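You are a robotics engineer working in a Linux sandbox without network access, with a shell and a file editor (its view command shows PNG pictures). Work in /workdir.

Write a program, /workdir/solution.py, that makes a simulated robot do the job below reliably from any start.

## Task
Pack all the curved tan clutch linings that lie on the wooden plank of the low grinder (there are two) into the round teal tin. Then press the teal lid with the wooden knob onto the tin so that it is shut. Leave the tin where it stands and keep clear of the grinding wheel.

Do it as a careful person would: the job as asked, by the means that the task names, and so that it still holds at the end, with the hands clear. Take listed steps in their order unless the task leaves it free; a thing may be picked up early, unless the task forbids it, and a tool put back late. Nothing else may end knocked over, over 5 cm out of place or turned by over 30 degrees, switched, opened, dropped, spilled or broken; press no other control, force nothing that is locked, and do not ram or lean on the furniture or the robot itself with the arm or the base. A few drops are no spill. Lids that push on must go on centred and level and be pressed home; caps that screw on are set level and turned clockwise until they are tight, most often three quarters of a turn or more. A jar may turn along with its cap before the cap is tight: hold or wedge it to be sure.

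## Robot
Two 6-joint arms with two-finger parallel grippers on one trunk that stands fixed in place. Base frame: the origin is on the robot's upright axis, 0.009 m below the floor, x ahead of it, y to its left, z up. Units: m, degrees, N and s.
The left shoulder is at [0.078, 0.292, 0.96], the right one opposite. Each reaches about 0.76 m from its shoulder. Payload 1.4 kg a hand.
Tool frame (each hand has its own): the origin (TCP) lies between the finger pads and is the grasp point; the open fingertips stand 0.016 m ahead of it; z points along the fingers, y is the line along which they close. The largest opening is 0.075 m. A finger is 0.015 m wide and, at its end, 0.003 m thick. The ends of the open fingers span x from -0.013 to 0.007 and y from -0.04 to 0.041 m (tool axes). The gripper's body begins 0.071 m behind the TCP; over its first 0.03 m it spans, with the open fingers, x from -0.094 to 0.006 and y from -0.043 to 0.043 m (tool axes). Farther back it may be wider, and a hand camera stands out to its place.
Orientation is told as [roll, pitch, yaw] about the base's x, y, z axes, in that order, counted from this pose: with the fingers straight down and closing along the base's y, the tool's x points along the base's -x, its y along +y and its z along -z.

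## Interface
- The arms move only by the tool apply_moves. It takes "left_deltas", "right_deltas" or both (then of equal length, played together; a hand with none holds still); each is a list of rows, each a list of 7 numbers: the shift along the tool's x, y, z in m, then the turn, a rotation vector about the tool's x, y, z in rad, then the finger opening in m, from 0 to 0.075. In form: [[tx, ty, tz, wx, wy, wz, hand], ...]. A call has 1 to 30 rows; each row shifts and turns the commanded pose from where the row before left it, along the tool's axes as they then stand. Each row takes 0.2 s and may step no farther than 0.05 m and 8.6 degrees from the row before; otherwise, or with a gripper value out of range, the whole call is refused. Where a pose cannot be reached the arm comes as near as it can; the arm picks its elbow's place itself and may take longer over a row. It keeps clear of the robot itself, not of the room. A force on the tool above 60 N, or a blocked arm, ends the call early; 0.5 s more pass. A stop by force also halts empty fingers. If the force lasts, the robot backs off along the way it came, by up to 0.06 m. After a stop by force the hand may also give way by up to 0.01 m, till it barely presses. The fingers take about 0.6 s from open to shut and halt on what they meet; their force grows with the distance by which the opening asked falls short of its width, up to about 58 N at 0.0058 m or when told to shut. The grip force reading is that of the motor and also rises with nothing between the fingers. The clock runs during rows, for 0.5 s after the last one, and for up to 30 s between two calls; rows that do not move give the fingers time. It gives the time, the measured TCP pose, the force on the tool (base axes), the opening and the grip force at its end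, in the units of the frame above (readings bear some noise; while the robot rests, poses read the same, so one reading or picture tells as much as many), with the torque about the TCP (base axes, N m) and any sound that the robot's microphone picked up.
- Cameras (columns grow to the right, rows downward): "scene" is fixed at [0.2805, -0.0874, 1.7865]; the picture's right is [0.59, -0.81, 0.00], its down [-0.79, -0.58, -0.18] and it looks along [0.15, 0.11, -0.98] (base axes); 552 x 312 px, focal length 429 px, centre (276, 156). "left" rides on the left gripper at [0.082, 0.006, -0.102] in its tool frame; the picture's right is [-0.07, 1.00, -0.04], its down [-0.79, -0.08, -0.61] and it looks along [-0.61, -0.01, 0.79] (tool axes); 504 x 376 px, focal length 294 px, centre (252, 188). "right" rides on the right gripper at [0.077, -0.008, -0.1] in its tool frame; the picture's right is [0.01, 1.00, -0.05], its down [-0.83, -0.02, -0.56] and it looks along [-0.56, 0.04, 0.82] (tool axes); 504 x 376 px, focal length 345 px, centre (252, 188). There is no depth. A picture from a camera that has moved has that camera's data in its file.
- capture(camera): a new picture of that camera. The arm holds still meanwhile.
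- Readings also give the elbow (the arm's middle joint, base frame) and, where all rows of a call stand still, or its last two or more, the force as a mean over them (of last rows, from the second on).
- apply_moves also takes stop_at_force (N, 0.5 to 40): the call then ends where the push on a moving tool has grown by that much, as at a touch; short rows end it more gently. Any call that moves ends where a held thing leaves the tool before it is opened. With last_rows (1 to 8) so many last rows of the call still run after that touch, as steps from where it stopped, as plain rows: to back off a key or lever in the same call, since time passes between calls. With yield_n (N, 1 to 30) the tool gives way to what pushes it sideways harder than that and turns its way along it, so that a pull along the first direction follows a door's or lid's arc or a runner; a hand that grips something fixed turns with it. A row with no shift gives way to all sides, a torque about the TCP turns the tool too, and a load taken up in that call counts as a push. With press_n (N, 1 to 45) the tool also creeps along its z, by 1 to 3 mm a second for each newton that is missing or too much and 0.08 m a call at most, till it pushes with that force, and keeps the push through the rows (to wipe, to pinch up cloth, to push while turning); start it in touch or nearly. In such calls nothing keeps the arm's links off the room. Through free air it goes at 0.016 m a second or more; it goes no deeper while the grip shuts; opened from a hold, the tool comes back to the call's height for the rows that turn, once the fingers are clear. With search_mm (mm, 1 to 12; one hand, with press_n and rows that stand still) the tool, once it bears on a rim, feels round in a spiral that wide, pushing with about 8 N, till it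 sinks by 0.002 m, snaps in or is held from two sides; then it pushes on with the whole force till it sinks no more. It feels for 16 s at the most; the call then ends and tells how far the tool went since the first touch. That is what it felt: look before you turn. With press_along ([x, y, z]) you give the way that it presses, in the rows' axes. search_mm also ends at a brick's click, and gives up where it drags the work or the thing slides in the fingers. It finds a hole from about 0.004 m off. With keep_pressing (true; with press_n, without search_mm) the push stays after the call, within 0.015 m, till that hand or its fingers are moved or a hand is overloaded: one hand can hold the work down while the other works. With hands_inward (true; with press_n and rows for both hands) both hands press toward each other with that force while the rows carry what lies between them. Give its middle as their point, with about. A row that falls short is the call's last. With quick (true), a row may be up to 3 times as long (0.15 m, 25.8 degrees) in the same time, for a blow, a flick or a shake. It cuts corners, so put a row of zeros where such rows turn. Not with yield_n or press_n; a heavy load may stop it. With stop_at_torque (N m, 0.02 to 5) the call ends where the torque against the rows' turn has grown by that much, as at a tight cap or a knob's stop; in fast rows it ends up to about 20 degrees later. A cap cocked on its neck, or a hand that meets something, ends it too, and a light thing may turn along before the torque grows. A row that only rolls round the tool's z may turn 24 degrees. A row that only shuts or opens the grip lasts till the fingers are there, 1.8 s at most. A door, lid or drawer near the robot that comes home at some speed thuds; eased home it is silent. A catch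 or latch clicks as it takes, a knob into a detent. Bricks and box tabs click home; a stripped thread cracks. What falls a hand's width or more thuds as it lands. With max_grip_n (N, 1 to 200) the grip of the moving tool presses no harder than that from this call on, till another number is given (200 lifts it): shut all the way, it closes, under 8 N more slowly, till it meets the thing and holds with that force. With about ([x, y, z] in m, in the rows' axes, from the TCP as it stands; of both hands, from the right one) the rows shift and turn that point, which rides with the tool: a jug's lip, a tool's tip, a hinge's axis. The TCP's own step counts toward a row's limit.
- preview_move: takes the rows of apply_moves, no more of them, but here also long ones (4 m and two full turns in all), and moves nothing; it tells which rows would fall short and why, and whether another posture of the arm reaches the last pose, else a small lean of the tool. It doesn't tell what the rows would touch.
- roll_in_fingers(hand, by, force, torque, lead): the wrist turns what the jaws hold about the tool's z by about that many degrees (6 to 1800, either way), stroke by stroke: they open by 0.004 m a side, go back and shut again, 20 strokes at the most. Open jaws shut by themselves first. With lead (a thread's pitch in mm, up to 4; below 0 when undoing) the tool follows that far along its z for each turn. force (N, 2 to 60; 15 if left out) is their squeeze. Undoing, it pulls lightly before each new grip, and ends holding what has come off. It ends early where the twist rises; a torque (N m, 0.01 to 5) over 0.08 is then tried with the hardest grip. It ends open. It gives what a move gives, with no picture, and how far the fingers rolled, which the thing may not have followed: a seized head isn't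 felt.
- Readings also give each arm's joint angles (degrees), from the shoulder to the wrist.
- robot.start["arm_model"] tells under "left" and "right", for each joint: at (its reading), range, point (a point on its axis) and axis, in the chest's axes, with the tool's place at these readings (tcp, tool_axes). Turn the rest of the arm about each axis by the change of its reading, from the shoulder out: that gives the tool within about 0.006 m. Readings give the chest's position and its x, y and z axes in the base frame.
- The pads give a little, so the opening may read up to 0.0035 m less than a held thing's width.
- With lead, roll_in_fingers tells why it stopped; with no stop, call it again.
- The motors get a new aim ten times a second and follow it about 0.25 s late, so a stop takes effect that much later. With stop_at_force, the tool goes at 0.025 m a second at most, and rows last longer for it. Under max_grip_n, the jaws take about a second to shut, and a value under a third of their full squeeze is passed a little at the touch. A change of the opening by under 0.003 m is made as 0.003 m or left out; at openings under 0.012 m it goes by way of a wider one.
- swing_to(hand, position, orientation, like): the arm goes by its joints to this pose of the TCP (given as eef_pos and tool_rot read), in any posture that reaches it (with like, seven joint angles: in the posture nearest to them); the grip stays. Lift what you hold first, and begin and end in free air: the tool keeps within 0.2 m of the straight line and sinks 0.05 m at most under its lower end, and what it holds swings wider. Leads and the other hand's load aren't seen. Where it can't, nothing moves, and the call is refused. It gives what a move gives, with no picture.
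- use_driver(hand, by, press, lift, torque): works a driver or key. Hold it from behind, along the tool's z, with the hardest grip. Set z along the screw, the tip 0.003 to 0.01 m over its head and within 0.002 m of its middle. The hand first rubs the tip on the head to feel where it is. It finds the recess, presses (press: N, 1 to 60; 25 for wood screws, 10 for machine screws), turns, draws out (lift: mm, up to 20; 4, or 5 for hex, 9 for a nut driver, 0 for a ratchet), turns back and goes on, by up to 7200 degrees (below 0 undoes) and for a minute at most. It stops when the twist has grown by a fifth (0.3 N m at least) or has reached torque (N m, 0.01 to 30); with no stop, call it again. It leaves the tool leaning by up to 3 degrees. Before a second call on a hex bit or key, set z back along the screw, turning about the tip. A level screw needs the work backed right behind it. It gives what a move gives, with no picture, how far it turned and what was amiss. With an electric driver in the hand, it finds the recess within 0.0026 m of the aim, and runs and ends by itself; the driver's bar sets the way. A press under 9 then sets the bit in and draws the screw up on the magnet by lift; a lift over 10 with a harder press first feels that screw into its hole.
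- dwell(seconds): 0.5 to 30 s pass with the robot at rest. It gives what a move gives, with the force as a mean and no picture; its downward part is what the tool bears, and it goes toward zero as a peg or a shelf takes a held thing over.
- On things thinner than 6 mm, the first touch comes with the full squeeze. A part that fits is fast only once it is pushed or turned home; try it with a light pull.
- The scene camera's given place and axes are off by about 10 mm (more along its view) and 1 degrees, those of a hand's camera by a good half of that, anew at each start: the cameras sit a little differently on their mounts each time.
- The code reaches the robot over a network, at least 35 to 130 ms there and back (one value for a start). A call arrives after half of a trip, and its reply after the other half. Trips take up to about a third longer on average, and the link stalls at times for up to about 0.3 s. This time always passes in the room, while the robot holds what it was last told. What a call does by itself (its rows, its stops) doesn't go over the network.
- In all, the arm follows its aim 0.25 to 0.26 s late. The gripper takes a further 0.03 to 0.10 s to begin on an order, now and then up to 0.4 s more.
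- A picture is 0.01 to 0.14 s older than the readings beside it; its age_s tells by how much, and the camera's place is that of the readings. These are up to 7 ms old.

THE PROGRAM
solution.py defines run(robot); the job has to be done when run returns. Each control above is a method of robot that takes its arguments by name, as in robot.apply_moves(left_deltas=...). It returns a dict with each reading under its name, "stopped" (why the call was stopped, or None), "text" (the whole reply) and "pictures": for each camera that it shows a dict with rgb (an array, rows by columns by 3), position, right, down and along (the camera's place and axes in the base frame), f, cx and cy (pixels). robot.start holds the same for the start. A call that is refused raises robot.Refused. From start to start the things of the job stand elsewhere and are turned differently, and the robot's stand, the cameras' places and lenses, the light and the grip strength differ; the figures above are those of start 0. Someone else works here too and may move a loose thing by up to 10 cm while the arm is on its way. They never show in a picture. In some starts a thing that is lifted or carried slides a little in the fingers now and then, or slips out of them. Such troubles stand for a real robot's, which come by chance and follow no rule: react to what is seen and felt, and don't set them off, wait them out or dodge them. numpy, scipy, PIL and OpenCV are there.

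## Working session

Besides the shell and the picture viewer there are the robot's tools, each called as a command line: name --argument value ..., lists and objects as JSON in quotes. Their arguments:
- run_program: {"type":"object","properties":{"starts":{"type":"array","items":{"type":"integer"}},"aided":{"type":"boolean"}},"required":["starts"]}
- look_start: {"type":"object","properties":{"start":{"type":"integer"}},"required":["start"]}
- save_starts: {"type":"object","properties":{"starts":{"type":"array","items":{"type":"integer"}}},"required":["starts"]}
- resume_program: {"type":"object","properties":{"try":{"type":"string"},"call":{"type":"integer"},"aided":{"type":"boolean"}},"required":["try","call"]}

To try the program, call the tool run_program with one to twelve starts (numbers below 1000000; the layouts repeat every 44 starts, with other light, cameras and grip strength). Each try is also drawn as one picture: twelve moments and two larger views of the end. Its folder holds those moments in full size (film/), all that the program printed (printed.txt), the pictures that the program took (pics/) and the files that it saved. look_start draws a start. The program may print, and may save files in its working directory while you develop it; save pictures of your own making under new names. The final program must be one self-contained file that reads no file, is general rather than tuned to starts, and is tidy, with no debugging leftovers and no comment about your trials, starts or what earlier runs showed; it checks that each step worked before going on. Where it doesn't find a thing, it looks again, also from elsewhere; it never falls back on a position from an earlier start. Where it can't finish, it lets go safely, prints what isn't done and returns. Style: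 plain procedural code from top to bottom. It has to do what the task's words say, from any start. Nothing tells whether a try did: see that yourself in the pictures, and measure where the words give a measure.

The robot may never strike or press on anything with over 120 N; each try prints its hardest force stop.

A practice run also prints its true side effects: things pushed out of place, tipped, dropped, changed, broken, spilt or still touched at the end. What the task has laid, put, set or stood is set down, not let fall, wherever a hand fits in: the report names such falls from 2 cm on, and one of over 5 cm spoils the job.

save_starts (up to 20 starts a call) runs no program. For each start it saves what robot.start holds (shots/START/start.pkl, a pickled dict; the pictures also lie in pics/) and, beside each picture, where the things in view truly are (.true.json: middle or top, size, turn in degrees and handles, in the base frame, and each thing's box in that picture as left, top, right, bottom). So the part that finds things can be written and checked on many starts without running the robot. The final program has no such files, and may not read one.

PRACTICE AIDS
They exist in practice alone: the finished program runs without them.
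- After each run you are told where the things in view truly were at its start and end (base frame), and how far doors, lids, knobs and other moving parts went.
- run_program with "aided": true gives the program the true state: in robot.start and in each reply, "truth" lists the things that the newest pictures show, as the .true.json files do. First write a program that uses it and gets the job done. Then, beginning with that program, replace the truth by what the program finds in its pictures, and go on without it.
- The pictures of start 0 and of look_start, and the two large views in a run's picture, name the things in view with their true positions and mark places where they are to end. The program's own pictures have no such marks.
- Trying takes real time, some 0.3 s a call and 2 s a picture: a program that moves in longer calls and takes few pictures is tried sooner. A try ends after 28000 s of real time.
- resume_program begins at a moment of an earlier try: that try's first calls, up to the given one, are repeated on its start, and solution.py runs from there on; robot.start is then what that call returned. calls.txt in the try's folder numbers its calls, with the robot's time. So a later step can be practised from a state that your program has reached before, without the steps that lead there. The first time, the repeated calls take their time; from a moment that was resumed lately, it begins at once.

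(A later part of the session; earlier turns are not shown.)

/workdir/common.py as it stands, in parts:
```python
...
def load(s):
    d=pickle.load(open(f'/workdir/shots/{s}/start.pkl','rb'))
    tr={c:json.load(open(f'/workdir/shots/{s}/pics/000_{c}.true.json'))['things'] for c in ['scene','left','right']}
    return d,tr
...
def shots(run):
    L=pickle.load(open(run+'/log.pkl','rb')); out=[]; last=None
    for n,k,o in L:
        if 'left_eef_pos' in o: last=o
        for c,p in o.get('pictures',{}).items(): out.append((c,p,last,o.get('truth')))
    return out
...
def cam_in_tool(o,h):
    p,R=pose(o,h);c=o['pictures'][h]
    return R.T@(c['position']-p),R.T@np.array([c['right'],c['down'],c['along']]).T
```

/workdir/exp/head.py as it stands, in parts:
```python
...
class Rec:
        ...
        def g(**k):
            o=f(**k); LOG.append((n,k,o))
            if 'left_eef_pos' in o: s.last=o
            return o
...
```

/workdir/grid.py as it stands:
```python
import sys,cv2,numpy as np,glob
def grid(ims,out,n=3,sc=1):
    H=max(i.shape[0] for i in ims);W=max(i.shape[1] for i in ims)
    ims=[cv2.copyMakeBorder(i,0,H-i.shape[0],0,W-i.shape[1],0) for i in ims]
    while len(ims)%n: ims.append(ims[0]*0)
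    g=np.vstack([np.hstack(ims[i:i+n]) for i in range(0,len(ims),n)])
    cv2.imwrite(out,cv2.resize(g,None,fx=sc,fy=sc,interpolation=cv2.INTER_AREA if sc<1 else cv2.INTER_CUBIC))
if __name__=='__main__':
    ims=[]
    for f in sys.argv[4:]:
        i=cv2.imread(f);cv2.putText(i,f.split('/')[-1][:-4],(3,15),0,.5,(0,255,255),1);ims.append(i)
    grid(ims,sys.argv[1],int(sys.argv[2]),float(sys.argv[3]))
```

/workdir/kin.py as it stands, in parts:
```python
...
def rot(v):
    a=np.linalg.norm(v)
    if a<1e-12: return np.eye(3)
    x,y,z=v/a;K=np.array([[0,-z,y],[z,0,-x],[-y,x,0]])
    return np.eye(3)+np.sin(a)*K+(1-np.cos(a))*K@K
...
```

```bash
cd /workdir && ls && cat kin.py plan.py common.py exp/head.py exp/e3.py
```

```text
align.py
align2.py
common.py
e_.py
err1.py
err2.py
err3.py
err4.py
err5.py
exp
feas.py
fr.py
g1.py
grid.py
kin.py
mont.py
pics
plan.py
runs
sfm.py
shots
solution.py
start0
tab.py
tab2.py
top.py
view
import numpy as np
from scipy.spatial.transform import Rotation as Rot
J=[0,1,3,4,5,6]
def rot(v):
    a=np.linalg.norm(v)
    if a<1e-12: return np.eye(3)
    x,y,z=v/a;K=np.array([[0,-z,y],[z,0,-x],[-y,x,0]])
    return np.eye(3)+np.sin(a)*K+(1-np.cos(a))*K@K
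def model(d,hand):
    m=d['arm_model'][hand]; c=np.array(d['chest position'])
    ax=np.array(m['axis'])[J]; ax/=np.linalg.norm(ax,axis=1)[:,None]
    U,_,V=np.linalg.svd(np.array(m['tool_axes']).T)
    return dict(at=np.radians(m['at'])[J],lim=np.radians(m['range'])[J],pt=np.array(m['point'])[J]+c,ax=ax,tcp=np.array(m['tcp'])+c,R=U@V)
def fk(m,q,jac=False):
    R=np.eye(3);t=np.zeros(3);pts=[];axs=[]
    for i in range(6):
        pts.append(R@m['pt'][i]+t);axs.append(R@m['ax'][i])
        Ri=rot(m['ax'][i]*(q[i]-m['at'][i]))
        t=t+R@(m['pt'][i]-Ri@m['pt'][i]);R=R@Ri
    p=R@m['tcp']+t;Rt=R@m['R']
    if not jac: return p,Rt
    pts=np.array(pts);axs=np.array(axs)
    return p,Rt,np.vstack([np.cross(axs,p-pts).T,axs.T]),pts
def ik(m,p,R,q=None,it=60):
    q=m['at'].copy() if q is None else q.copy()
    W=np.array([1,1,1,.2,.2,.2])
    for k in range(it):
        p0,R0,Jc,_=fk(m,q,True)
        e=np.r_[p-p0,Rot.from_matrix(R@R0.T).as_rotvec()]*W
        if np.linalg.norm(e)<1e-5:break
        A=Jc*W[:,None]
        dq=np.linalg.solve(A.T@A+1e-4*np.eye(6),A.T@e)
        q=np.clip(q+dq*min(1,.4/np.abs(dq).max()),m['lim'][:,0],m['lim'][:,1])
    return q,np.linalg.norm(e)
R0=np.diag([-1.,1,-1])
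def toolR(rpy): return Rot.from_euler('xyz',rpy,degrees=True).as_matrix()@R0
def arm_geometry(m):
    pt,ax=m['pt'],m['ax']
    z=m['R'][:,2]
    W=pt[5]+z*((pt[4]-pt[5])@z)
    g=dict(m,wrist=m['R'].T@(W-m['tcp']),off=np.linalg.norm((pt[1]-pt[0])[:2]),L=[np.linalg.norm(pt[2]-pt[1]),np.linalg.norm(pt[3]-pt[2]),np.linalg.norm(W-pt[3])],zero=np.zeros(6),sign=np.ones(6))
    a0=aik(g,m['tcp'][None],m['R'][None])[0][0]
    p,R=fk(m,m['at']+.05)
    g['sign']=np.sign(aik(g,p[None],R[None])[0][0]-a0); g['zero']=m['at']-g['sign']*a0
    return g
def aik(g,P,R):
    W=P+R@g['wrist']; z=R[:,:,2]
    d=W-g['pt'][0]; az=np.arctan2(d[:,1],d[:,0])
    out=np.c_[np.cos(az),np.sin(az),0*az]; side=np.c_[-np.sin(az),np.cos(az),0*az]; up=np.array([0,0,1.])
    lean=np.arcsin(np.clip((z*side).sum(1),-1,1)); pitch=np.arctan2(z[:,2],(z*out).sum(1))
    link=out*np.cos(pitch)[:,None]+up*np.sin(pitch)[:,None]
    ax5=np.cross(link,side)
    roll=np.arctan2((R[:,:,1]*ax5).sum(1),-(R[:,:,0]*ax5).sum(1))
    J4=W-g['L'][2]*link
    S=np.r_[g['pt'][0][:2],g['pt'][1][2]]+g['off']*out
    e=J4-S; D=np.linalg.norm(e,axis=1); a,b=g['L'][:2]
    upper=np.arctan2(e[:,2],(e*out).sum(1))+np.arccos(np.clip((a*a+D*D-b*b)/(2*a*D),-1,1))
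    bend=np.arccos(np.clip((D*D-a*a-b*b)/(2*a*b),-1,1))
    E=S+a*(out*np.cos(upper)[:,None]+up*np.sin(upper)[:,None])
    q=np.c_[az,upper,bend,pitch-upper+bend,lean,roll]*g['sign']+g['zero']
    room=np.minimum(q-g['lim'][:,0],g['lim'][:,1]-q).min(1)
    return q,room,a+b-D,(E,J4,W,ax5)
def hand_balls(w,cam,along):
    B=[]
    for s in(-1,1):
        for z,x0,t in[(.014,-.008,.003),(.006,-.014,.004),(-.002,-.022,.005),(-.012,-.03,.007),(-.025,-.04,.011),(-.04,-.06,.017),(-.058,-.094,.024)]:
            r=min(t/2,.006)
            for x in np.linspace(x0+r,.006-r,max(2,int((.006-x0)/.014)+1)):
                for y in {r,t-r}: B.append([x,s*(w/2+y),z,r])
    for x in np.linspace(-.086,-.002,5):
        for y in np.linspace(-.035,.035,5): B.append([x,y,-.078,.009])
    B.append([-.084,0,-.097,.014])
    for z in np.linspace(-.105,-.18,4): B.append([-.044,0,z,.031])
    c=cam-.014*along; B.append([*c,.021])
    for t in np.linspace(.3,.8,5): B.append([*(t*c+(1-t)*np.array([-.044,0,-.12])),.007])
    return np.array(B)
def cyl(P,c,ax,r,h0,h1):
    d=P-c; h=d@ax; rad=np.sqrt(np.maximum((d*d).sum(-1)-h*h,0))-r; h=np.maximum(h0-h,h-h1)
    return np.hypot(np.maximum(rad,0),np.maximum(h,0))+np.minimum(np.maximum(rad,h),0)
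def body_balls(g,P,R,B):
    q,room,spare,(E,J4,W,ax5)=aik(g,P,R)
    X=P[:,None]+B[:,:3]@R.transpose(0,2,1)
    ex=np.stack([W+.045*ax5,W+.07*ax5,J4,(J4+W)/2+.02*ax5,.75*J4+.25*E,.5*J4+.5*E,E],1)
    return np.concatenate([X,ex],1),np.r_[B[:,3],.036,.04,.042,.04,.045,.045,.05],q,room,spare
UP=np.array([0,0,1.])
def clear_parts(X,r,w):
    u=w['u'];v=np.cross(UP,u)
    wheel=np.minimum(cyl(X,w['hub'],u,.1,-.013,.013),np.minimum(cyl(X,w['hub'],u,.018,-.04,0),np.minimum(cyl(X,w['hub'],u,.01,-.048,0),cyl(X,w['hub'],u,.04,-.02,0))))
    wheel=np.minimum(wheel,cyl(X,w['hub'],u,.09,.05,.4))
    d=X-w['tin']; b=np.stack([-.056-d@u,np.maximum(-.095-d@v,d@v-.16),d[...,2]],-1)
    plank=np.linalg.norm(np.maximum(b,0),axis=-1)+np.minimum(b.max(-1),0)
    tin=cyl(X,w['tin'],UP,.048,0,.05)
    lid=np.minimum(cyl(X,w['lid'],UP,.0505,0,.022),cyl(X,w['lid'],UP,.011,0,.044))
    return wheel-r,tin-r,lid-r,plank-r
def world_from(th):
    tin=[t for t in th if t['name']=='packing tin'][0]
    a=np.radians(tin['yaw']+31.4);u=np.array([np.cos(a),np.sin(a),0]);v=np.cross(UP,u)
    o=np.r_[tin['centre'][:2],tin['foot_top_z'][0]]
    w=dict(u=u,tin=o,lid=o+.0225*u+.115*v,hub=o+.137*u-.009*v+.125*UP,lin=[])
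    for t in th:
        if t['name']=='lid': w['lid']=np.r_[t['centre'][:2],t['foot_top_z'][0]]
        if t['name']=='low grinder wheel': w['hub']=np.array(t['pivot']);w['u']=np.array(t['axis'])/np.linalg.norm(t['axis'])
        if t['name']=='clutch lining': w['lin'].append((np.r_[t['centre'][:2],t['foot_top_z'][0]],np.radians(t['yaw'])))
    return w
import json,pickle,os,numpy as np,cv2
from scipy.spatial.transform import Rotation as Rot
np.set_printoptions(precision=4,suppress=True,linewidth=200)
STARTS=sorted(int(x) for x in os.listdir('/workdir/shots'))
def load(s):
    d=pickle.load(open(f'/workdir/shots/{s}/start.pkl','rb'))
    tr={c:json.load(open(f'/workdir/shots/{s}/pics/000_{c}.true.json'))['things'] for c in ['scene','left','right']}
    return d,tr
def proj(p,P):
    R=np.array([p['right'],p['down'],p['along']]); q=(np.atleast_2d(P)-p['position'])@R.T
    return np.c_[p['cx']+p['f']*q[:,0]/q[:,2],p['cy']+p['f']*q[:,1]/q[:,2]]
def corners(t):
    a=np.radians(t['yaw']);R=Rot.from_euler('z',a).as_matrix()
    return np.array([t['centre']+R@(np.array(t['size'])*[i,j,k]/2) for i in(-1,1) for j in(-1,1) for k in(-1,1)])
from kin import *
def pose(o,h): return np.array(o[h+'_eef_pos']),toolR(o[h+'_tool_rot'])
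def shots(run):
    L=pickle.load(open(run+'/log.pkl','rb')); out=[]; last=None
    for n,k,o in L:
        if 'left_eef_pos' in o: last=o
        for c,p in o.get('pictures',{}).items(): out.append((c,p,last,o.get('truth')))
    return out
def camR(p): return np.array([p['right'],p['down'],p['along']]).T
def moved(p,x):
    R=rot(x[3:])@camR(p); return dict(p,position=p['position']+x[:3],right=R[:,0],down=R[:,1],along=R[:,2])
exec(open('/workdir/plan.py').read())
def cam_in_tool(o,h):
    p,R=pose(o,h);c=o['pictures'][h]
    return R.T@(c['position']-p),R.T@np.array([c['right'],c['down'],c['along']]).T
import pickle,time
LOG=[]
class Rec:
    def __init__(s,r): s.r=r; s.start=r.start; s.Refused=r.Refused; LOG.append(('start',{},r.start)); s.last=r.start
    def __getattr__(s,n):
        f=getattr(s.r,n)
        def g(**k):
            o=f(**k); LOG.append((n,k,o))
            if 'left_eef_pos' in o: s.last=o
            return o
        return g
def pose(o,h): return np.array(o[h+'_eef_pos']),toolR(o[h+'_tool_rot'])
def rows_to(p0,R0_,p1,R1,w,ds=.03,da=6):
    rv=Rot.from_matrix(R0_.T@R1).as_rotvec()
    n=int(max(1,np.ceil(np.linalg.norm(p1-p0)/ds),np.ceil(np.degrees(np.linalg.norm(rv))/da)))
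    return [[*map(float,(R0_@rot(rv*i/n)).T@(p1-p0)/n),*map(float,rv/n),w] for i in range(n)]
def show(tag,o,h,p=None,R=None):
    pm,Rm=pose(o,h)
    s=f"{tag} t={o['t']} pos={pm} rot={o[h+'_tool_rot']} F={o[h+'_wrist_force']} w={o[h+'_width']} g={o[h+'_finger_force']} stop={o['stopped']} pics={list(o.get('pictures',{}))}"
    if p is not None: s+=f" err={np.round((pm-p)*1000,1)} {np.round(np.degrees(Rot.from_matrix(Rm@R.T).as_rotvec()),1)}"
    print(s,file=open("dbg.txt","a"))
def run(robot):
    r=Rec(robot)
    try: main(r)
    finally: pickle.dump(LOG,open('log.pkl','wb'))
CMD={}
def go(r,h,p,R,w=.075,**k):
    if h not in CMD: CMD[h]=pose(r.start,h)
    p=np.array(p,float); rows=rows_to(*CMD[h],p,R,w)
    for i in range(0,len(rows),30):
        o=r.apply_moves(**{h+'_deltas':rows[i:i+30]},**k)
    CMD[h]=(p,R); show('go '+h,o,h,p,R); return o
def cam_in_tool(o,h):
    p,R=pose(o,h);c=o['pictures'][h]
    return R.T@(c['position']-p),R.T@np.array([c['right'],c['down'],c['along']]).T
def path_ok(g,B,w,a,b,need):
    n=12;rv=Rot.from_matrix(a[1].T@b[1]).as_rotvec()
    P=np.array([a[0]+(b[0]-a[0])*t for t in np.linspace(0.1,1,n)]);R=np.array([a[1]@rot(rv*t) for t in np.linspace(0.1,1,n)])
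    X,r,q,room,spare=body_balls(g,P,R,B)
    return min(c.min() for c in clear_parts(X,r,w))>need and room.min()>.1 and spare.min()>.006
def main(r):
    w=world_from(r.start['truth']); rng=np.random.default_rng(int(1e4*w["tin"][0]))
    go(r,'right',[.33,-.2,.95],toolR([0,0,0]))
    go(r,'right',[.28,-.42,.93],toolR([0,0,-20]))
    for h in ['left','right']:
        g=arm_geometry(model(r.start,h)); cp,cR=cam_in_tool(r.start,h); B=hand_balls(.075,cp,cR[:,2])
        if h=='right':
            go(r,'left',[.40,.15,.85],toolR([0,0,-20]));go(r,'left',[.28,.42,.93],toolR([0,0,20]));go(r,'right',[.36,-.1,.92],toolR([0,0,20]))
        else: go(r,'left',[.42,.1,.82],toolR([0,0,-20]))
        n=0
        for it in range(20000):
            az=-35 if h=='left' else 35
            R=toolR([0,0,0]); R=rot(UP*np.radians(az))@rot(np.radians([rng.uniform(-30,30),rng.uniform(-45,10),0]))@rot(UP*np.radians(rng.uniform(-80,80)))@R
            tgt=.6*w['tin']+.25*w['lid']+.15*w['hub']
            ray=R@cR@[0,-.28,1]; c=tgt-ray*rng.uniform(.16,.33); p=c-R@cp
            if path_ok(g,B,w,CMD[h],(p,R),.035):
                go(r,h,p,R); r.capture(camera=h); n+=1
                if n>=10: break
```

```bash
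cd /workdir && ls runs runs/008_start40 runs/008_start40/pics && cat shots/0/pics/000_scene.true.json | head -150
```

```text
runs:
004_start25
005_start0
006_start0
007_start11
007_start25
007_start3
008_start1
008_start18
008_start21
008_start22
008_start31
008_start40

runs/008_start40:
calls.txt
dbg.txt
film
film.png
log.pkl
pics
printed.txt
solution.py

runs/008_start40/pics:
000_left.json
000_left.png
000_right.json
000_right.png
000_scene.json
000_scene.png
006_left.json
006_left.png
009_left.json
009_left.png
011_left.json
011_left.png
014_left.json
014_left.png
016_left.json
016_left.png
019_left.json
019_left.png
021_left.json
021_left.png
024_left.json
024_left.png
026_left.json
026_left.png
028_left.json
028_left.png
035_right.json
035_right.png
038_right.json
038_right.png
041_right.json
041_right.png
043_right.json
043_right.png
046_right.json
046_right.png
048_right.json
048_right.png
051_right.json
051_right.png
053_right.json
053_right.png
056_right.json
056_right.png
058_right.json
058_right.png
{"time_s": 0.0, "things": [{"name": "clutch lining", "centre": [0.567, -0.068, 0.565], "size": [0.062, 0.02, 0.013], "yaw": 173.0, "tilt": 0, "foot_top_z": [0.559, 0.572], "box": [320, 144, 337, 164]}, {"name": "packing tin", "centre": [0.525, 0.007, 0.584], "size": [0.096, 0.096, 0.05], "yaw": -90.0, "tilt": 0, "foot_top_z": [0.559, 0.609], "box": [283, 131, 318, 167]}, {"name": "clutch lining", "centre": [0.464, -0.039, 0.565], "size": [0.062, 0.02, 0.013], "yaw": -73.0, "tilt": 0, "foot_top_z": [0.559, 0.572], "box": [290, 170, 312, 183]}, {"name": "low grinder wheel", "centre": [0.682, -0.268, 0.684], "moves": "turns", "axis": [0.52, -0.85, 0.0], "pivot": [0.588, -0.115, 0.684], "now": -0.0, "shut_open": [0.0, 360.0], "box": [337, 111, 536, 195]}, {"name":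 "lid", "centre": [0.634, 0.048, 0.581], "size": [0.101, 0.101, 0.044], "yaw": -90.0, "tilt": 0, "foot_top_z": [0.559, 0.603], "handles": [[0.634, 0.048, 0.598]], "box": [293, 96, 328, 130]}]}
```

```bash
cd /workdir && python3 grid.py view/a.png 3 1 runs/008_start40/pics/{006,009,011,014,016,019}_left.png runs/008_start40/pics/{035,038,041}_right.png; python3 grid.py view/b.png 3 1 runs/008_start21/pics/0[0-1]*_left.png runs/008_start21/pics/03*_right.png
```

```text
(no output)
```

View /workdir/view/a.png

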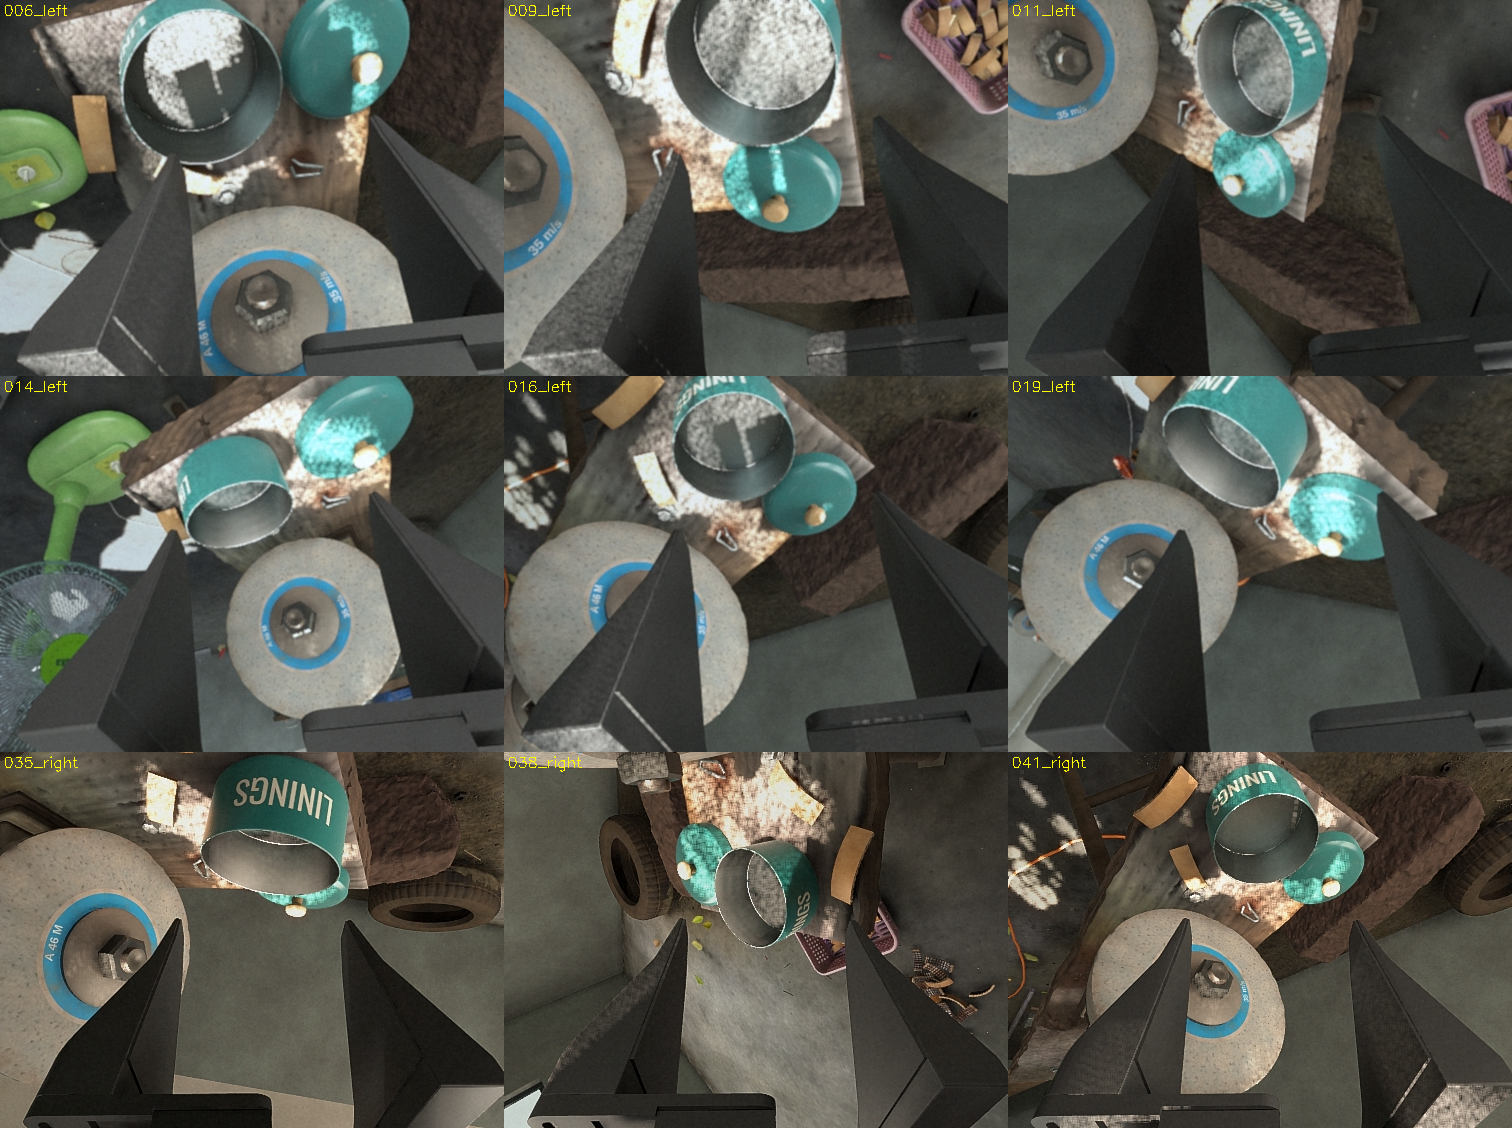

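View /workdir/runs/008_start40/film.png

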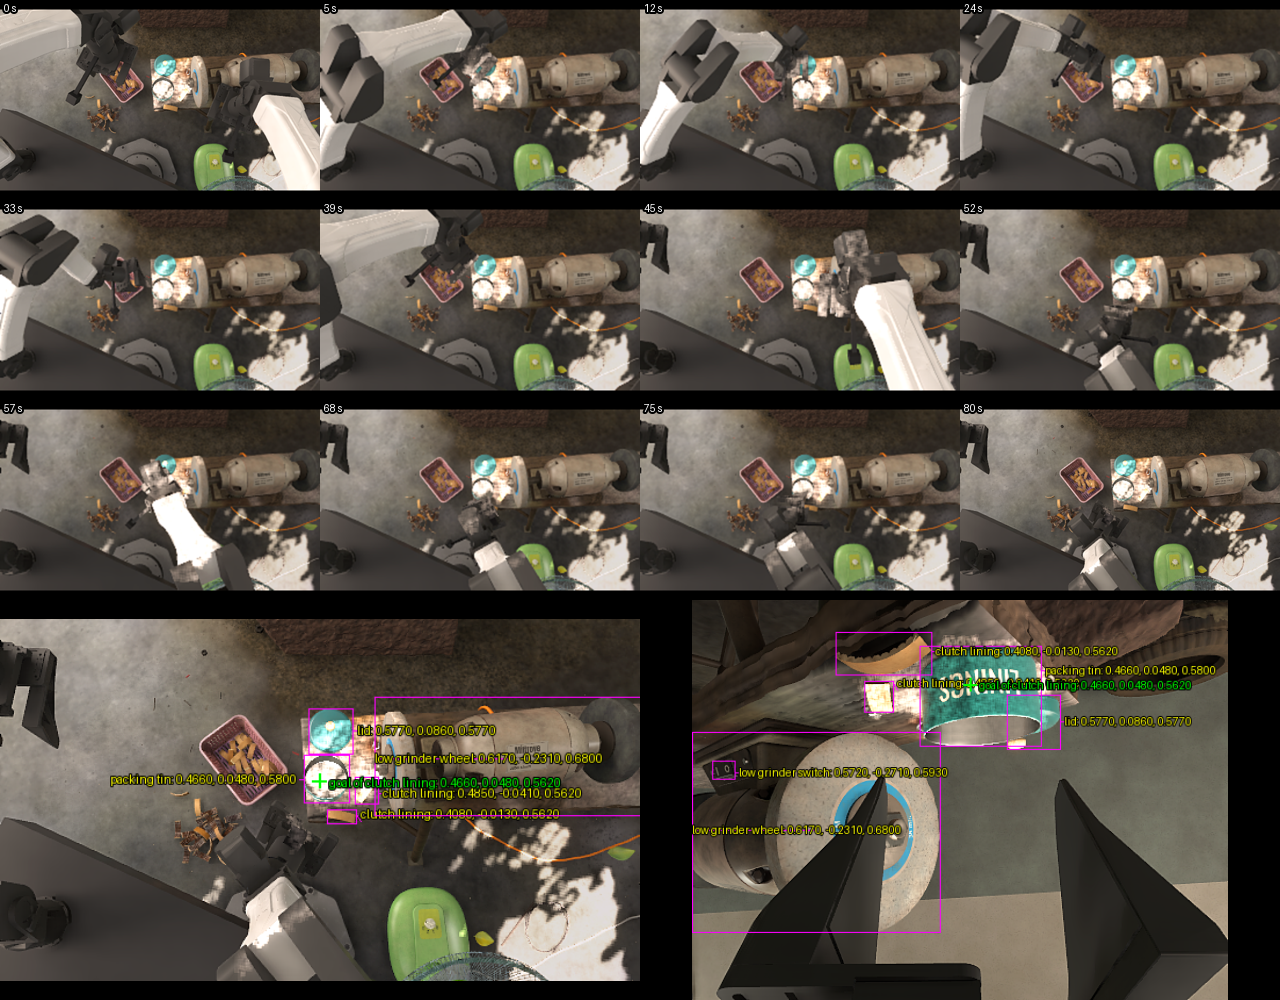

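```bash
cd /workdir && cat fr.py | head -40; cat align2.py | head -60; python3 -c "
from common import *
d,tr=load(0)
print(d['arm_model'])
print({k:v for k,v in d['pictures']['left'].items() if k!='rgb'})
t=pickle.load(open('runs/007_start3/true.pkl','rb')); print(type(t), len(t)); print(t[0] if isinstance(t,(list,tuple)) and not isinstance(t[0],(list,dict)) else type(t[0]))
"
```

```text
from common import *
import glob
for run in sorted(glob.glob('runs/007*')):
    L=pickle.load(open(run+'/log.pkl','rb'));st=L[0][2]
    for h in['left','right']:
        g=arm_geometry(model(st,h));p,R=pose(st,h);E=[];D=[]
        for n,k,o in L:
            if h+'_deltas' in k:
                qs=[]
                for row in k[h+'_deltas']:
                    p=p+R@row[:3];R=R@rot(np.array(row[3:6]));qs.append(aik(g,p[None],R[None])[0][0])
                if len(qs)>3:
                    E.append(np.degrees(qs[-1])-np.array(o[h+'_joint angles'])[J]);D.append(np.degrees(qs[-1]-qs[-3]))
        E=np.array(E);D=np.array(D)
        print(run[-3:],h[0],' '.join(f"[+{E[D[:,j]>.8,j].mean():.2f}~{E[D[:,j]>.8,j].std():.2f} {E[D[:,j]<-.8,j].mean():.2f}~{E[D[:,j]<-.8,j].std():.2f}]" for j in range(6)))
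from align import *
prof=[]
for run in sys.argv[1:]:
    S=[s for s in shots(run) if s[0]!='scene'];C,R,Xs,cnt,_=pickle.load(open(run+'/sfm.pkl','rb'));w=world_from(S[0][3]);Xs=Xs[cnt>=4]
    cs=[circ(w['tin']+.0495*UP,UP,.0477),circ(w['hub']-.0125*w['u'],w['u'],.1)]
    X=np.vstack([c[0] for c in cs]);T=np.vstack([c[1] for c in cs]);sc=np.array([.01]*3+[.05]*4)
    if '11' in run: x=np.r_[-.007,.019,-.021,np.radians([2.3,3.7,-.7]),.047]
    if 't3' in run: x=np.r_[0,0,0,np.radians([-1,0,1.4]),-.035]
    if '25' in run: x=np.r_[0.005,0,0,np.radians([-1,-1,1]),-.005]
    o=np.array([.5,0,.6])
    def tf(x): return (Xs-o)@rot(x[3:6]).T*(1+x[6])+o+x[:3]
    for tol in [.04,.02,.01,.005]:
        Y=tf(x);fl=(abs(Y[:,2]-.009)<2*tol)&(np.linalg.norm(Y-[.5,0,0],axis=1)<.9);pl=(abs(Y[:,2]-w['tin'][2])<tol*.4)&(np.linalg.norm(Y-w['tin'],axis=1)<.25)
        def f(y):
            z=x.copy();z[[2,3,4,6]]=y;Y=tf(z);return np.r_[(Y[fl,2]-.009)/.004,(Y[pl,2]-w['tin'][2])/.0005]
        x[[2,3,4,6]]=least_squares(f,x[[2,3,4,6]],loss='cauchy').x
    print(fl.sum(),pl.sum(),x)
    y=x[[0,1,5]]/sc[[0,1,5]]
    def put(y):
        z=x.copy();z[[0,1,5]]=y*sc[[0,1,5]];return z
    for sg in [10,5,2.5,1]:
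        GR=grads(S,sg)
        r=minimize(lambda y:-score(cams(S,C,R,put(y)),GR,X,T,sg),y,method='Nelder-Mead',options=dict(initial_simplex=np.vstack([y,y+np.eye(3)*sg*.06]),xatol=.003,fatol=1e-4));y=r.x
    x=put(y);print(run,x,r.fun)
    P=cams(S,C,R,x);pickle.dump(P,open(run+'/true.pkl','wb'));ims=[]
    GR=grads(S,.7)
    row=[]
    for c,ax,rs,hs in[(w['tin'],UP,np.arange(0,.06,.0005),np.arange(.055,-.005,-.0005)),(w['lid'],UP,np.arange(0,.06,.0005),np.arange(.055,-.005,-.0005)),(w['hub'],w['u'],np.arange(0,.12,.001),np.arange(.06,-.06,-.001))]:
        rr,hh=np.meshgrid(rs,hs);X1,T1=circ(np.zeros(3),ax,1.,36);XX=(c+rr.reshape(-1,1,1)*X1+hh.reshape(-1,1,1)*ax).reshape(-1,3);TT=np.tile(T1,(rr.size,1));acc=0
        for p,(gx,gy) in list(zip(P,GR))[2::2]:
            q=proj(p,XX);d=proj(p,XX+TT*1e-4)-q;d/=np.linalg.norm(d,axis=1)[:,None];q=q.astype('f4').reshape(-1,36,2);d=d.reshape(-1,36,2)
            g=cv2.remap(gx,q,None,1)*d[...,1:]-cv2.remap(gy,q,None,1)*d[...,:1];acc=acc+np.tanh(np.linalg.norm(g,axis=2)/300).mean(1)
        im=cv2.resize(cv2.applyColorMap((acc/acc.max()*255).reshape(rr.shape).astype('u1'),cv2.COLORMAP_TURBO),None,fx=4,fy=4)
        for k in range(0,120,10):
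            cv2.putText(im,str(round(rs[k]*1000)),(k*4+3,475),0,.4,(255,255,255));cv2.putText(im,str(round(hs[k]*1000)),(0,k*4+2),0,.4,(255,255,255));im[k*4+2,::4]=255;im[::4,k*4+2]=255
        prof.append(im)
    st=S[0][2]
    for h in ['left','right']:
        cp,cR=cam_in_tool(st,h);E=[]
        for s,p in zip(S,P):
            if s[0]==h:
                Rt=camR(p)@cR.T;Rr=camR(s[1])@cR.T;E.append(np.r_[1e3*(p['position']-Rt@cp-s[1]['position']+Rr@cp),np.degrees(Rot.from_matrix(Rt@Rr.T).as_rotvec()),np.array(s[2][h+'_joint angles'])[J]])
        E=np.array(E);print(h,E.mean(0)[:6].round(1),E.std(0)[:6].round(1))
        if '11' in run and h=='left': print(E[np.argsort(E[:,8])].round(1))
grid(prof,'view/a.png',3)
{'left': {'at': [22.51, 25.13, 0.0, 95.64, 59.05, 90.28, 22.36], 'range': [[-148.0, 173.0], [-88.0, 118.0], [0.0, 0.0], [2.0, 175.0], [-88.0, 88.0], [2.0, 178.0], [-118.0, 118.0]], 'point': [[0.06, 0.3, -0.0409], [0.0785, 0.2923, 0.0], [0.0785, 0.2923, 0.0], [0.182, 0.2494, 0.239], [0.4049, 0.1571, 0.1652], [0.4416, 0.1419, 0.0914], [0.4053, 0.1571, 0.0559]], 'axis': [[0.0, 0.0, -1.0], [0.3828, 0.9238, 0.0], [0.0, 0.0, 0.0], [0.3828, 0.9238, 0.0], [0.3828, 0.9238, 0.0], [0.9238, -0.3828, 0.0032], [-0.0048, -0.0032, 1.0]], 'slides': [False, False, False, False, False, False, False], 'tcp': [0.3619, 0.1576, -0.0753], 'tool_axes': [[-1.0, 0.0026, -0.0048], [0.0026, 1.0, 0.0032], [0.0048, 0.0032, -1.0]]}, 'right': {'at': [17.17, 39.75, 0.0, 84.12, 56.14, 89.64, 17.09], 'range': [[-148.0, 173.0], [-88.0, 118.0], [0.0, 0.0], [2.0, 175.0], [-88.0, 88.0], [2.0, 178.0], [-118.0, 118.0]], 'point': [[0.06, -0.3, -0.0409], [0.0791, -0.2941, 0.0], [0.0791, -0.2941, 0.0], [0.2404, -0.2442, 0.203], [0.4667, -0.1743, 0.1162], [0.5044, -0.1627, 0.0422], [0.4666, -0.1741, 0.0069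]], 'axis': [[0.0, 0.0, 1.0], [-0.2952, 0.9554, 0.0], [0.0, 0.0, 0.0], [-0.2952, 0.9554, 0.0], [-0.2952, 0.9554, 0.0], [-0.9554, -0.2952, 0.0001], [-0.002, 0.006, -1.0]], 'slides': [False, False, False, False, False, False, False], 'tcp': [0.4224, -0.1734, -0.124], 'tool_axes': [[-1.0, -0.0015, 0.002], [-0.0014, 1.0, 0.006], [-0.002, 0.006, -1.0]]}}
{'position': array([0.2783, 0.1633, 0.9858]), 'right': array([0.0738, 0.9963, 0.0432]), 'down': array([ 0.7843, -0.0847,  0.6146]), 'along': array([ 0.616 , -0.0115, -0.7877]), 'f': 294.4, 'cx': 252.0, 'cy': 188.0, 'age_s': 0.119}
<class 'list'> 46
<class 'dict'>
```

```bash
cd /workdir && cat > t1.py <<'E'
from common import *
import glob
ims=[]
for run in ['runs/007_start3','runs/007_start11','runs/007_start25']:
    S=shots(run)
    for h in['left','right']:
        A=np.array([s[1]['rgb'] for s in S if s[0]==h]).astype(float).mean(0)
        ims.append(cv2.resize(np.clip(A[130:330,60:460,::-1]*2,0,255).astype('u1'),None,fx=2,fy=2,interpolation=cv2.INTER_CUBIC))
        print(cam_in_tool(S[0][2],h)[0])
cv2.imwrite('view/a.png',np.vstack([np.hstack(ims[i:i+2]) for i in(0,2,4)]))
E
python3 t1.py
```

```text
[ 0.0822  0.0042 -0.1039]
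[ 0.0816 -0.0097 -0.1004]
[ 0.0813  0.002  -0.1022]
[ 0.0871 -0.0087 -0.102 ]
[ 0.0754  0.0113 -0.0987]
[ 0.0763 -0.0006 -0.0998]
```

View /workdir/view/a.png

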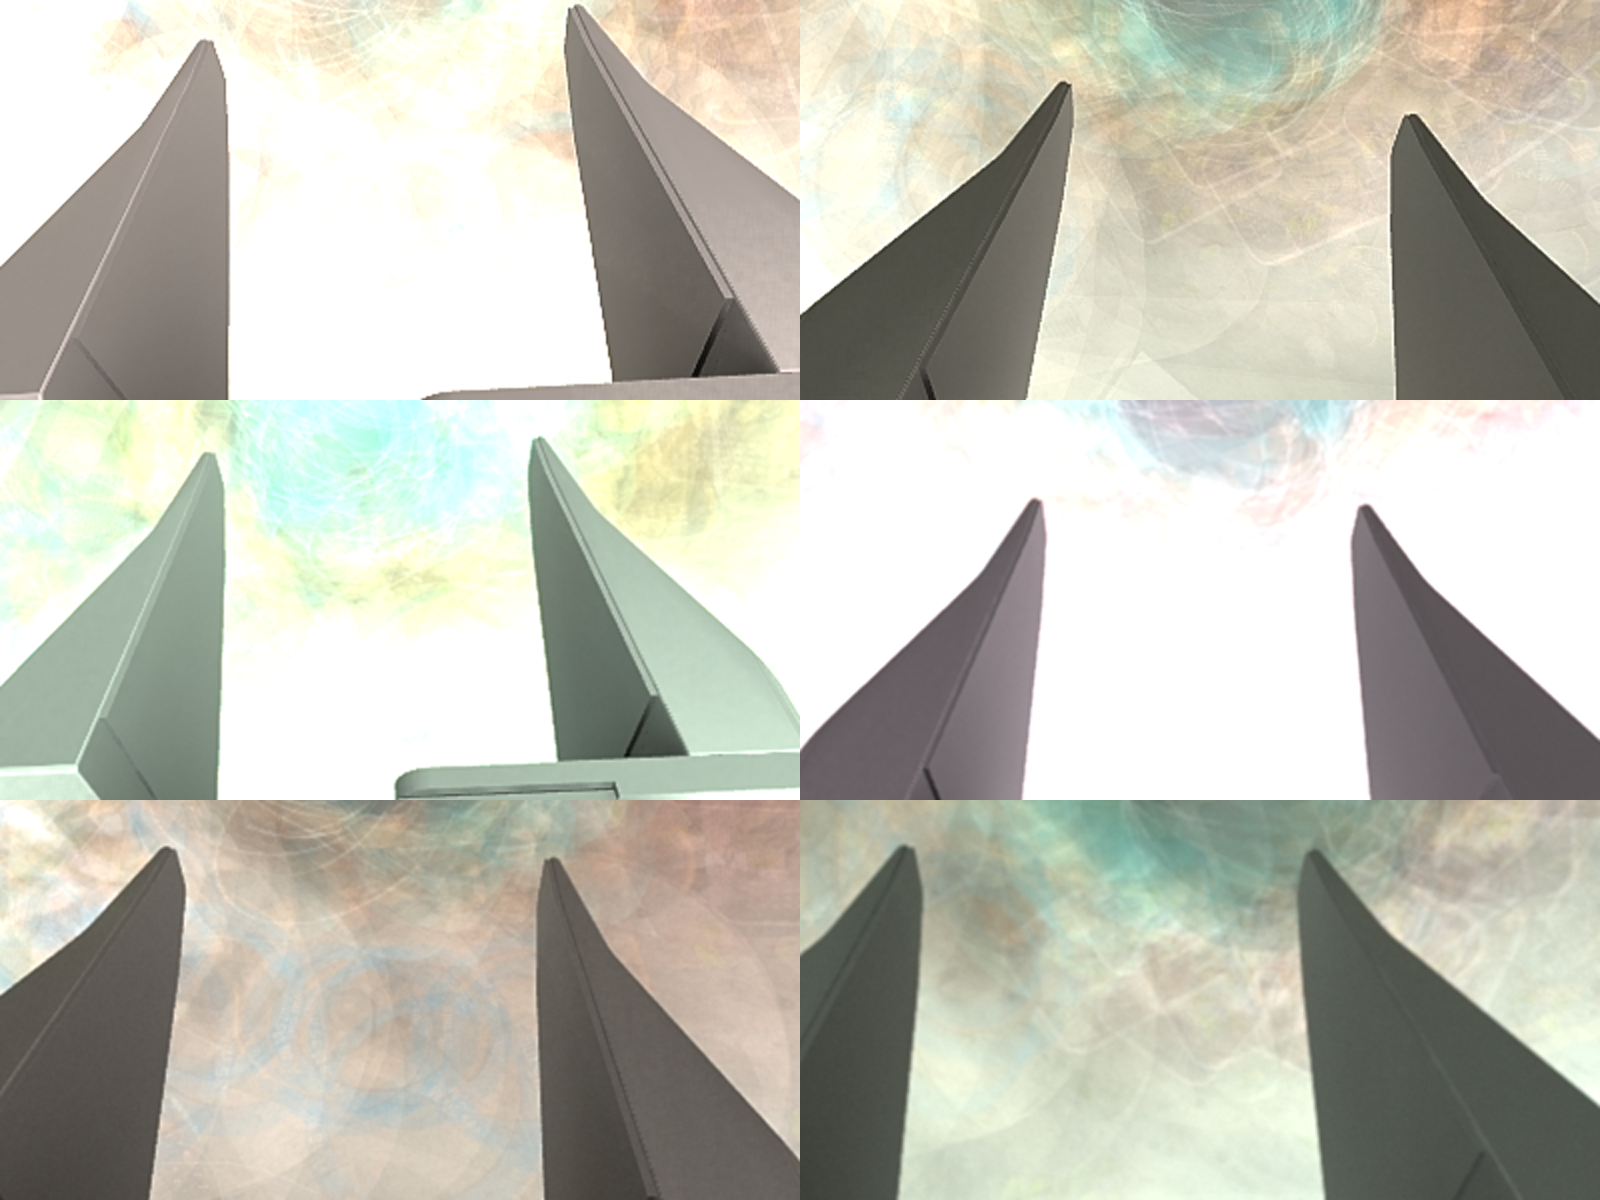

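```bash
cd /workdir && cat > t2.py <<'E'
from common import *
import glob
from scipy.optimize import least_squares
D=[]
for run in sorted(glob.glob('runs/00[78]*')):
    S=shots(run)
    for h in['left','right']:
        A=np.array([s[1]['rgb'] for s in S if s[0]==h]).astype('f4').mean(0).mean(2)
        D.append((A,*cam_in_tool(S[0][2],h),S[0][2]['pictures'][h]['f']))
def poly(m):
    V=np.array([[m[0],m[1],-.035],[m[0],m[2],m[3]],[m[0],m[4],.016],[m[0],0,.016],[m[5],0,m[7]],[-.04,0,m[6]]])+[0,.0375,0]
    out=[]
    for W in (V,(V*[1,-1,1])[::-1]):
        for a,b,n in zip(W[:-1],W[1:],[10,8,2,4,12] if W is V else [12,4,2,8,10]):
            for t in (np.arange(n)+.5)/n: out.append([a+t*(b-a),b-a])
    o=np.array(out);return o[:,0],o[:,1]
def pr(d,x,P):
    q=((P-x[:3])@rot(x[3:])-d[1])@d[2];return q[:,:2]/q[:,2:]*d[3]+[251.5,187.5]
def pn(d,x,m):
    P,T=poly(m);a=pr(d,x,P);t=pr(d,x,P+1e-3*T)-a;t/=np.linalg.norm(t,axis=1)[:,None];return a,np.c_[-t[:,1],t[:,0]]
def smp(A,p): return cv2.remap(A,p.reshape(-1,p.shape[-2],2).astype('f4'),None,1,borderMode=1).reshape(p.shape[:-1])
m=np.array([.005,.005,-.01,.002,-.007,-.025,.016]);X=np.zeros((len(D),6));rng=np.random.default_rng(0)
for i,d in enumerate(D):
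    for sg in[.005,.002,.001]:
        c=X[i]+np.c_[rng.normal(0,sg,(400,3)),np.zeros((400,3))];sc=[]
        for x in c:
            a,n=pn(d,x,m);sc.append((smp(d[0],a+n*sg*2000)-smp(d[0],a-n*sg*2000)).mean())
        X[i]=c[np.argmax(sc)]
for reach in[8,5,3,2]:
    M=[];t=np.arange(-reach,reach,.1)
    for d,x in zip(D,X):
        a,n=pn(d,x,m);A=cv2.GaussianBlur(d[0],(0,0),.7);pp=a[:,None]+n[:,None]*t[:,None];g=smp(A,pp+.7*n[:,None])-smp(A,pp-.7*n[:,None]);M.append((a+n*t[g.argmax(1)][:,None],n))
    def f(y):
        P,_=poly(y[:8]);Y=y[8:].reshape(-1,6)
        return np.concatenate([((pr(d,x,P)-a)*n).sum(1) for d,x,(a,n) in zip(D,Y,M)]+[(Y/([.004]*3+[.008]*3)).ravel()*.5])
    r=least_squares(f,np.r_[m,X.ravel()],loss='soft_l1',x_scale=.001,max_nfev=12);m=r.x[:8];X=r.x[8:].reshape(-1,6);print(m*1000,np.abs(r.fun).mean())
print(np.c_[X[:,:3]*1000,np.degrees(X[:,3:])].round(1))
pickle.dump(X,open('mounts.pkl','wb'))
E
python3 t2.py
```

```text
Traceback (most recent call last):
  File "/workdir/t2.py", line 27, in <module>
    a,n=pn(d,x,m);sc.append((smp(d[0],a+n*sg*2000)-smp(d[0],a-n*sg*2000)).mean())
        ~~^^^^^^^
  File "/workdir/t2.py", line 20, in pn
    P,T=poly(m);a=pr(d,x,P);t=pr(d,x,P+1e-3*T)-a;t/=np.linalg.norm(t,axis=1)[:,None];return a,np.c_[-t[:,1],t[:,0]]
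        ~~~~^^^
  File "/workdir/t2.py", line 11, in poly
    V=np.array([[m[0],m[1],-.035],[m[0],m[2],m[3]],[m[0],m[4],.016],[m[0],0,.016],[m[5],0,m[7]],[-.04,0,m[6]]])+[0,.0375,0]
                                                                                          ~^^^
IndexError: index 7 is out of bounds for axis 0 with size 7
```

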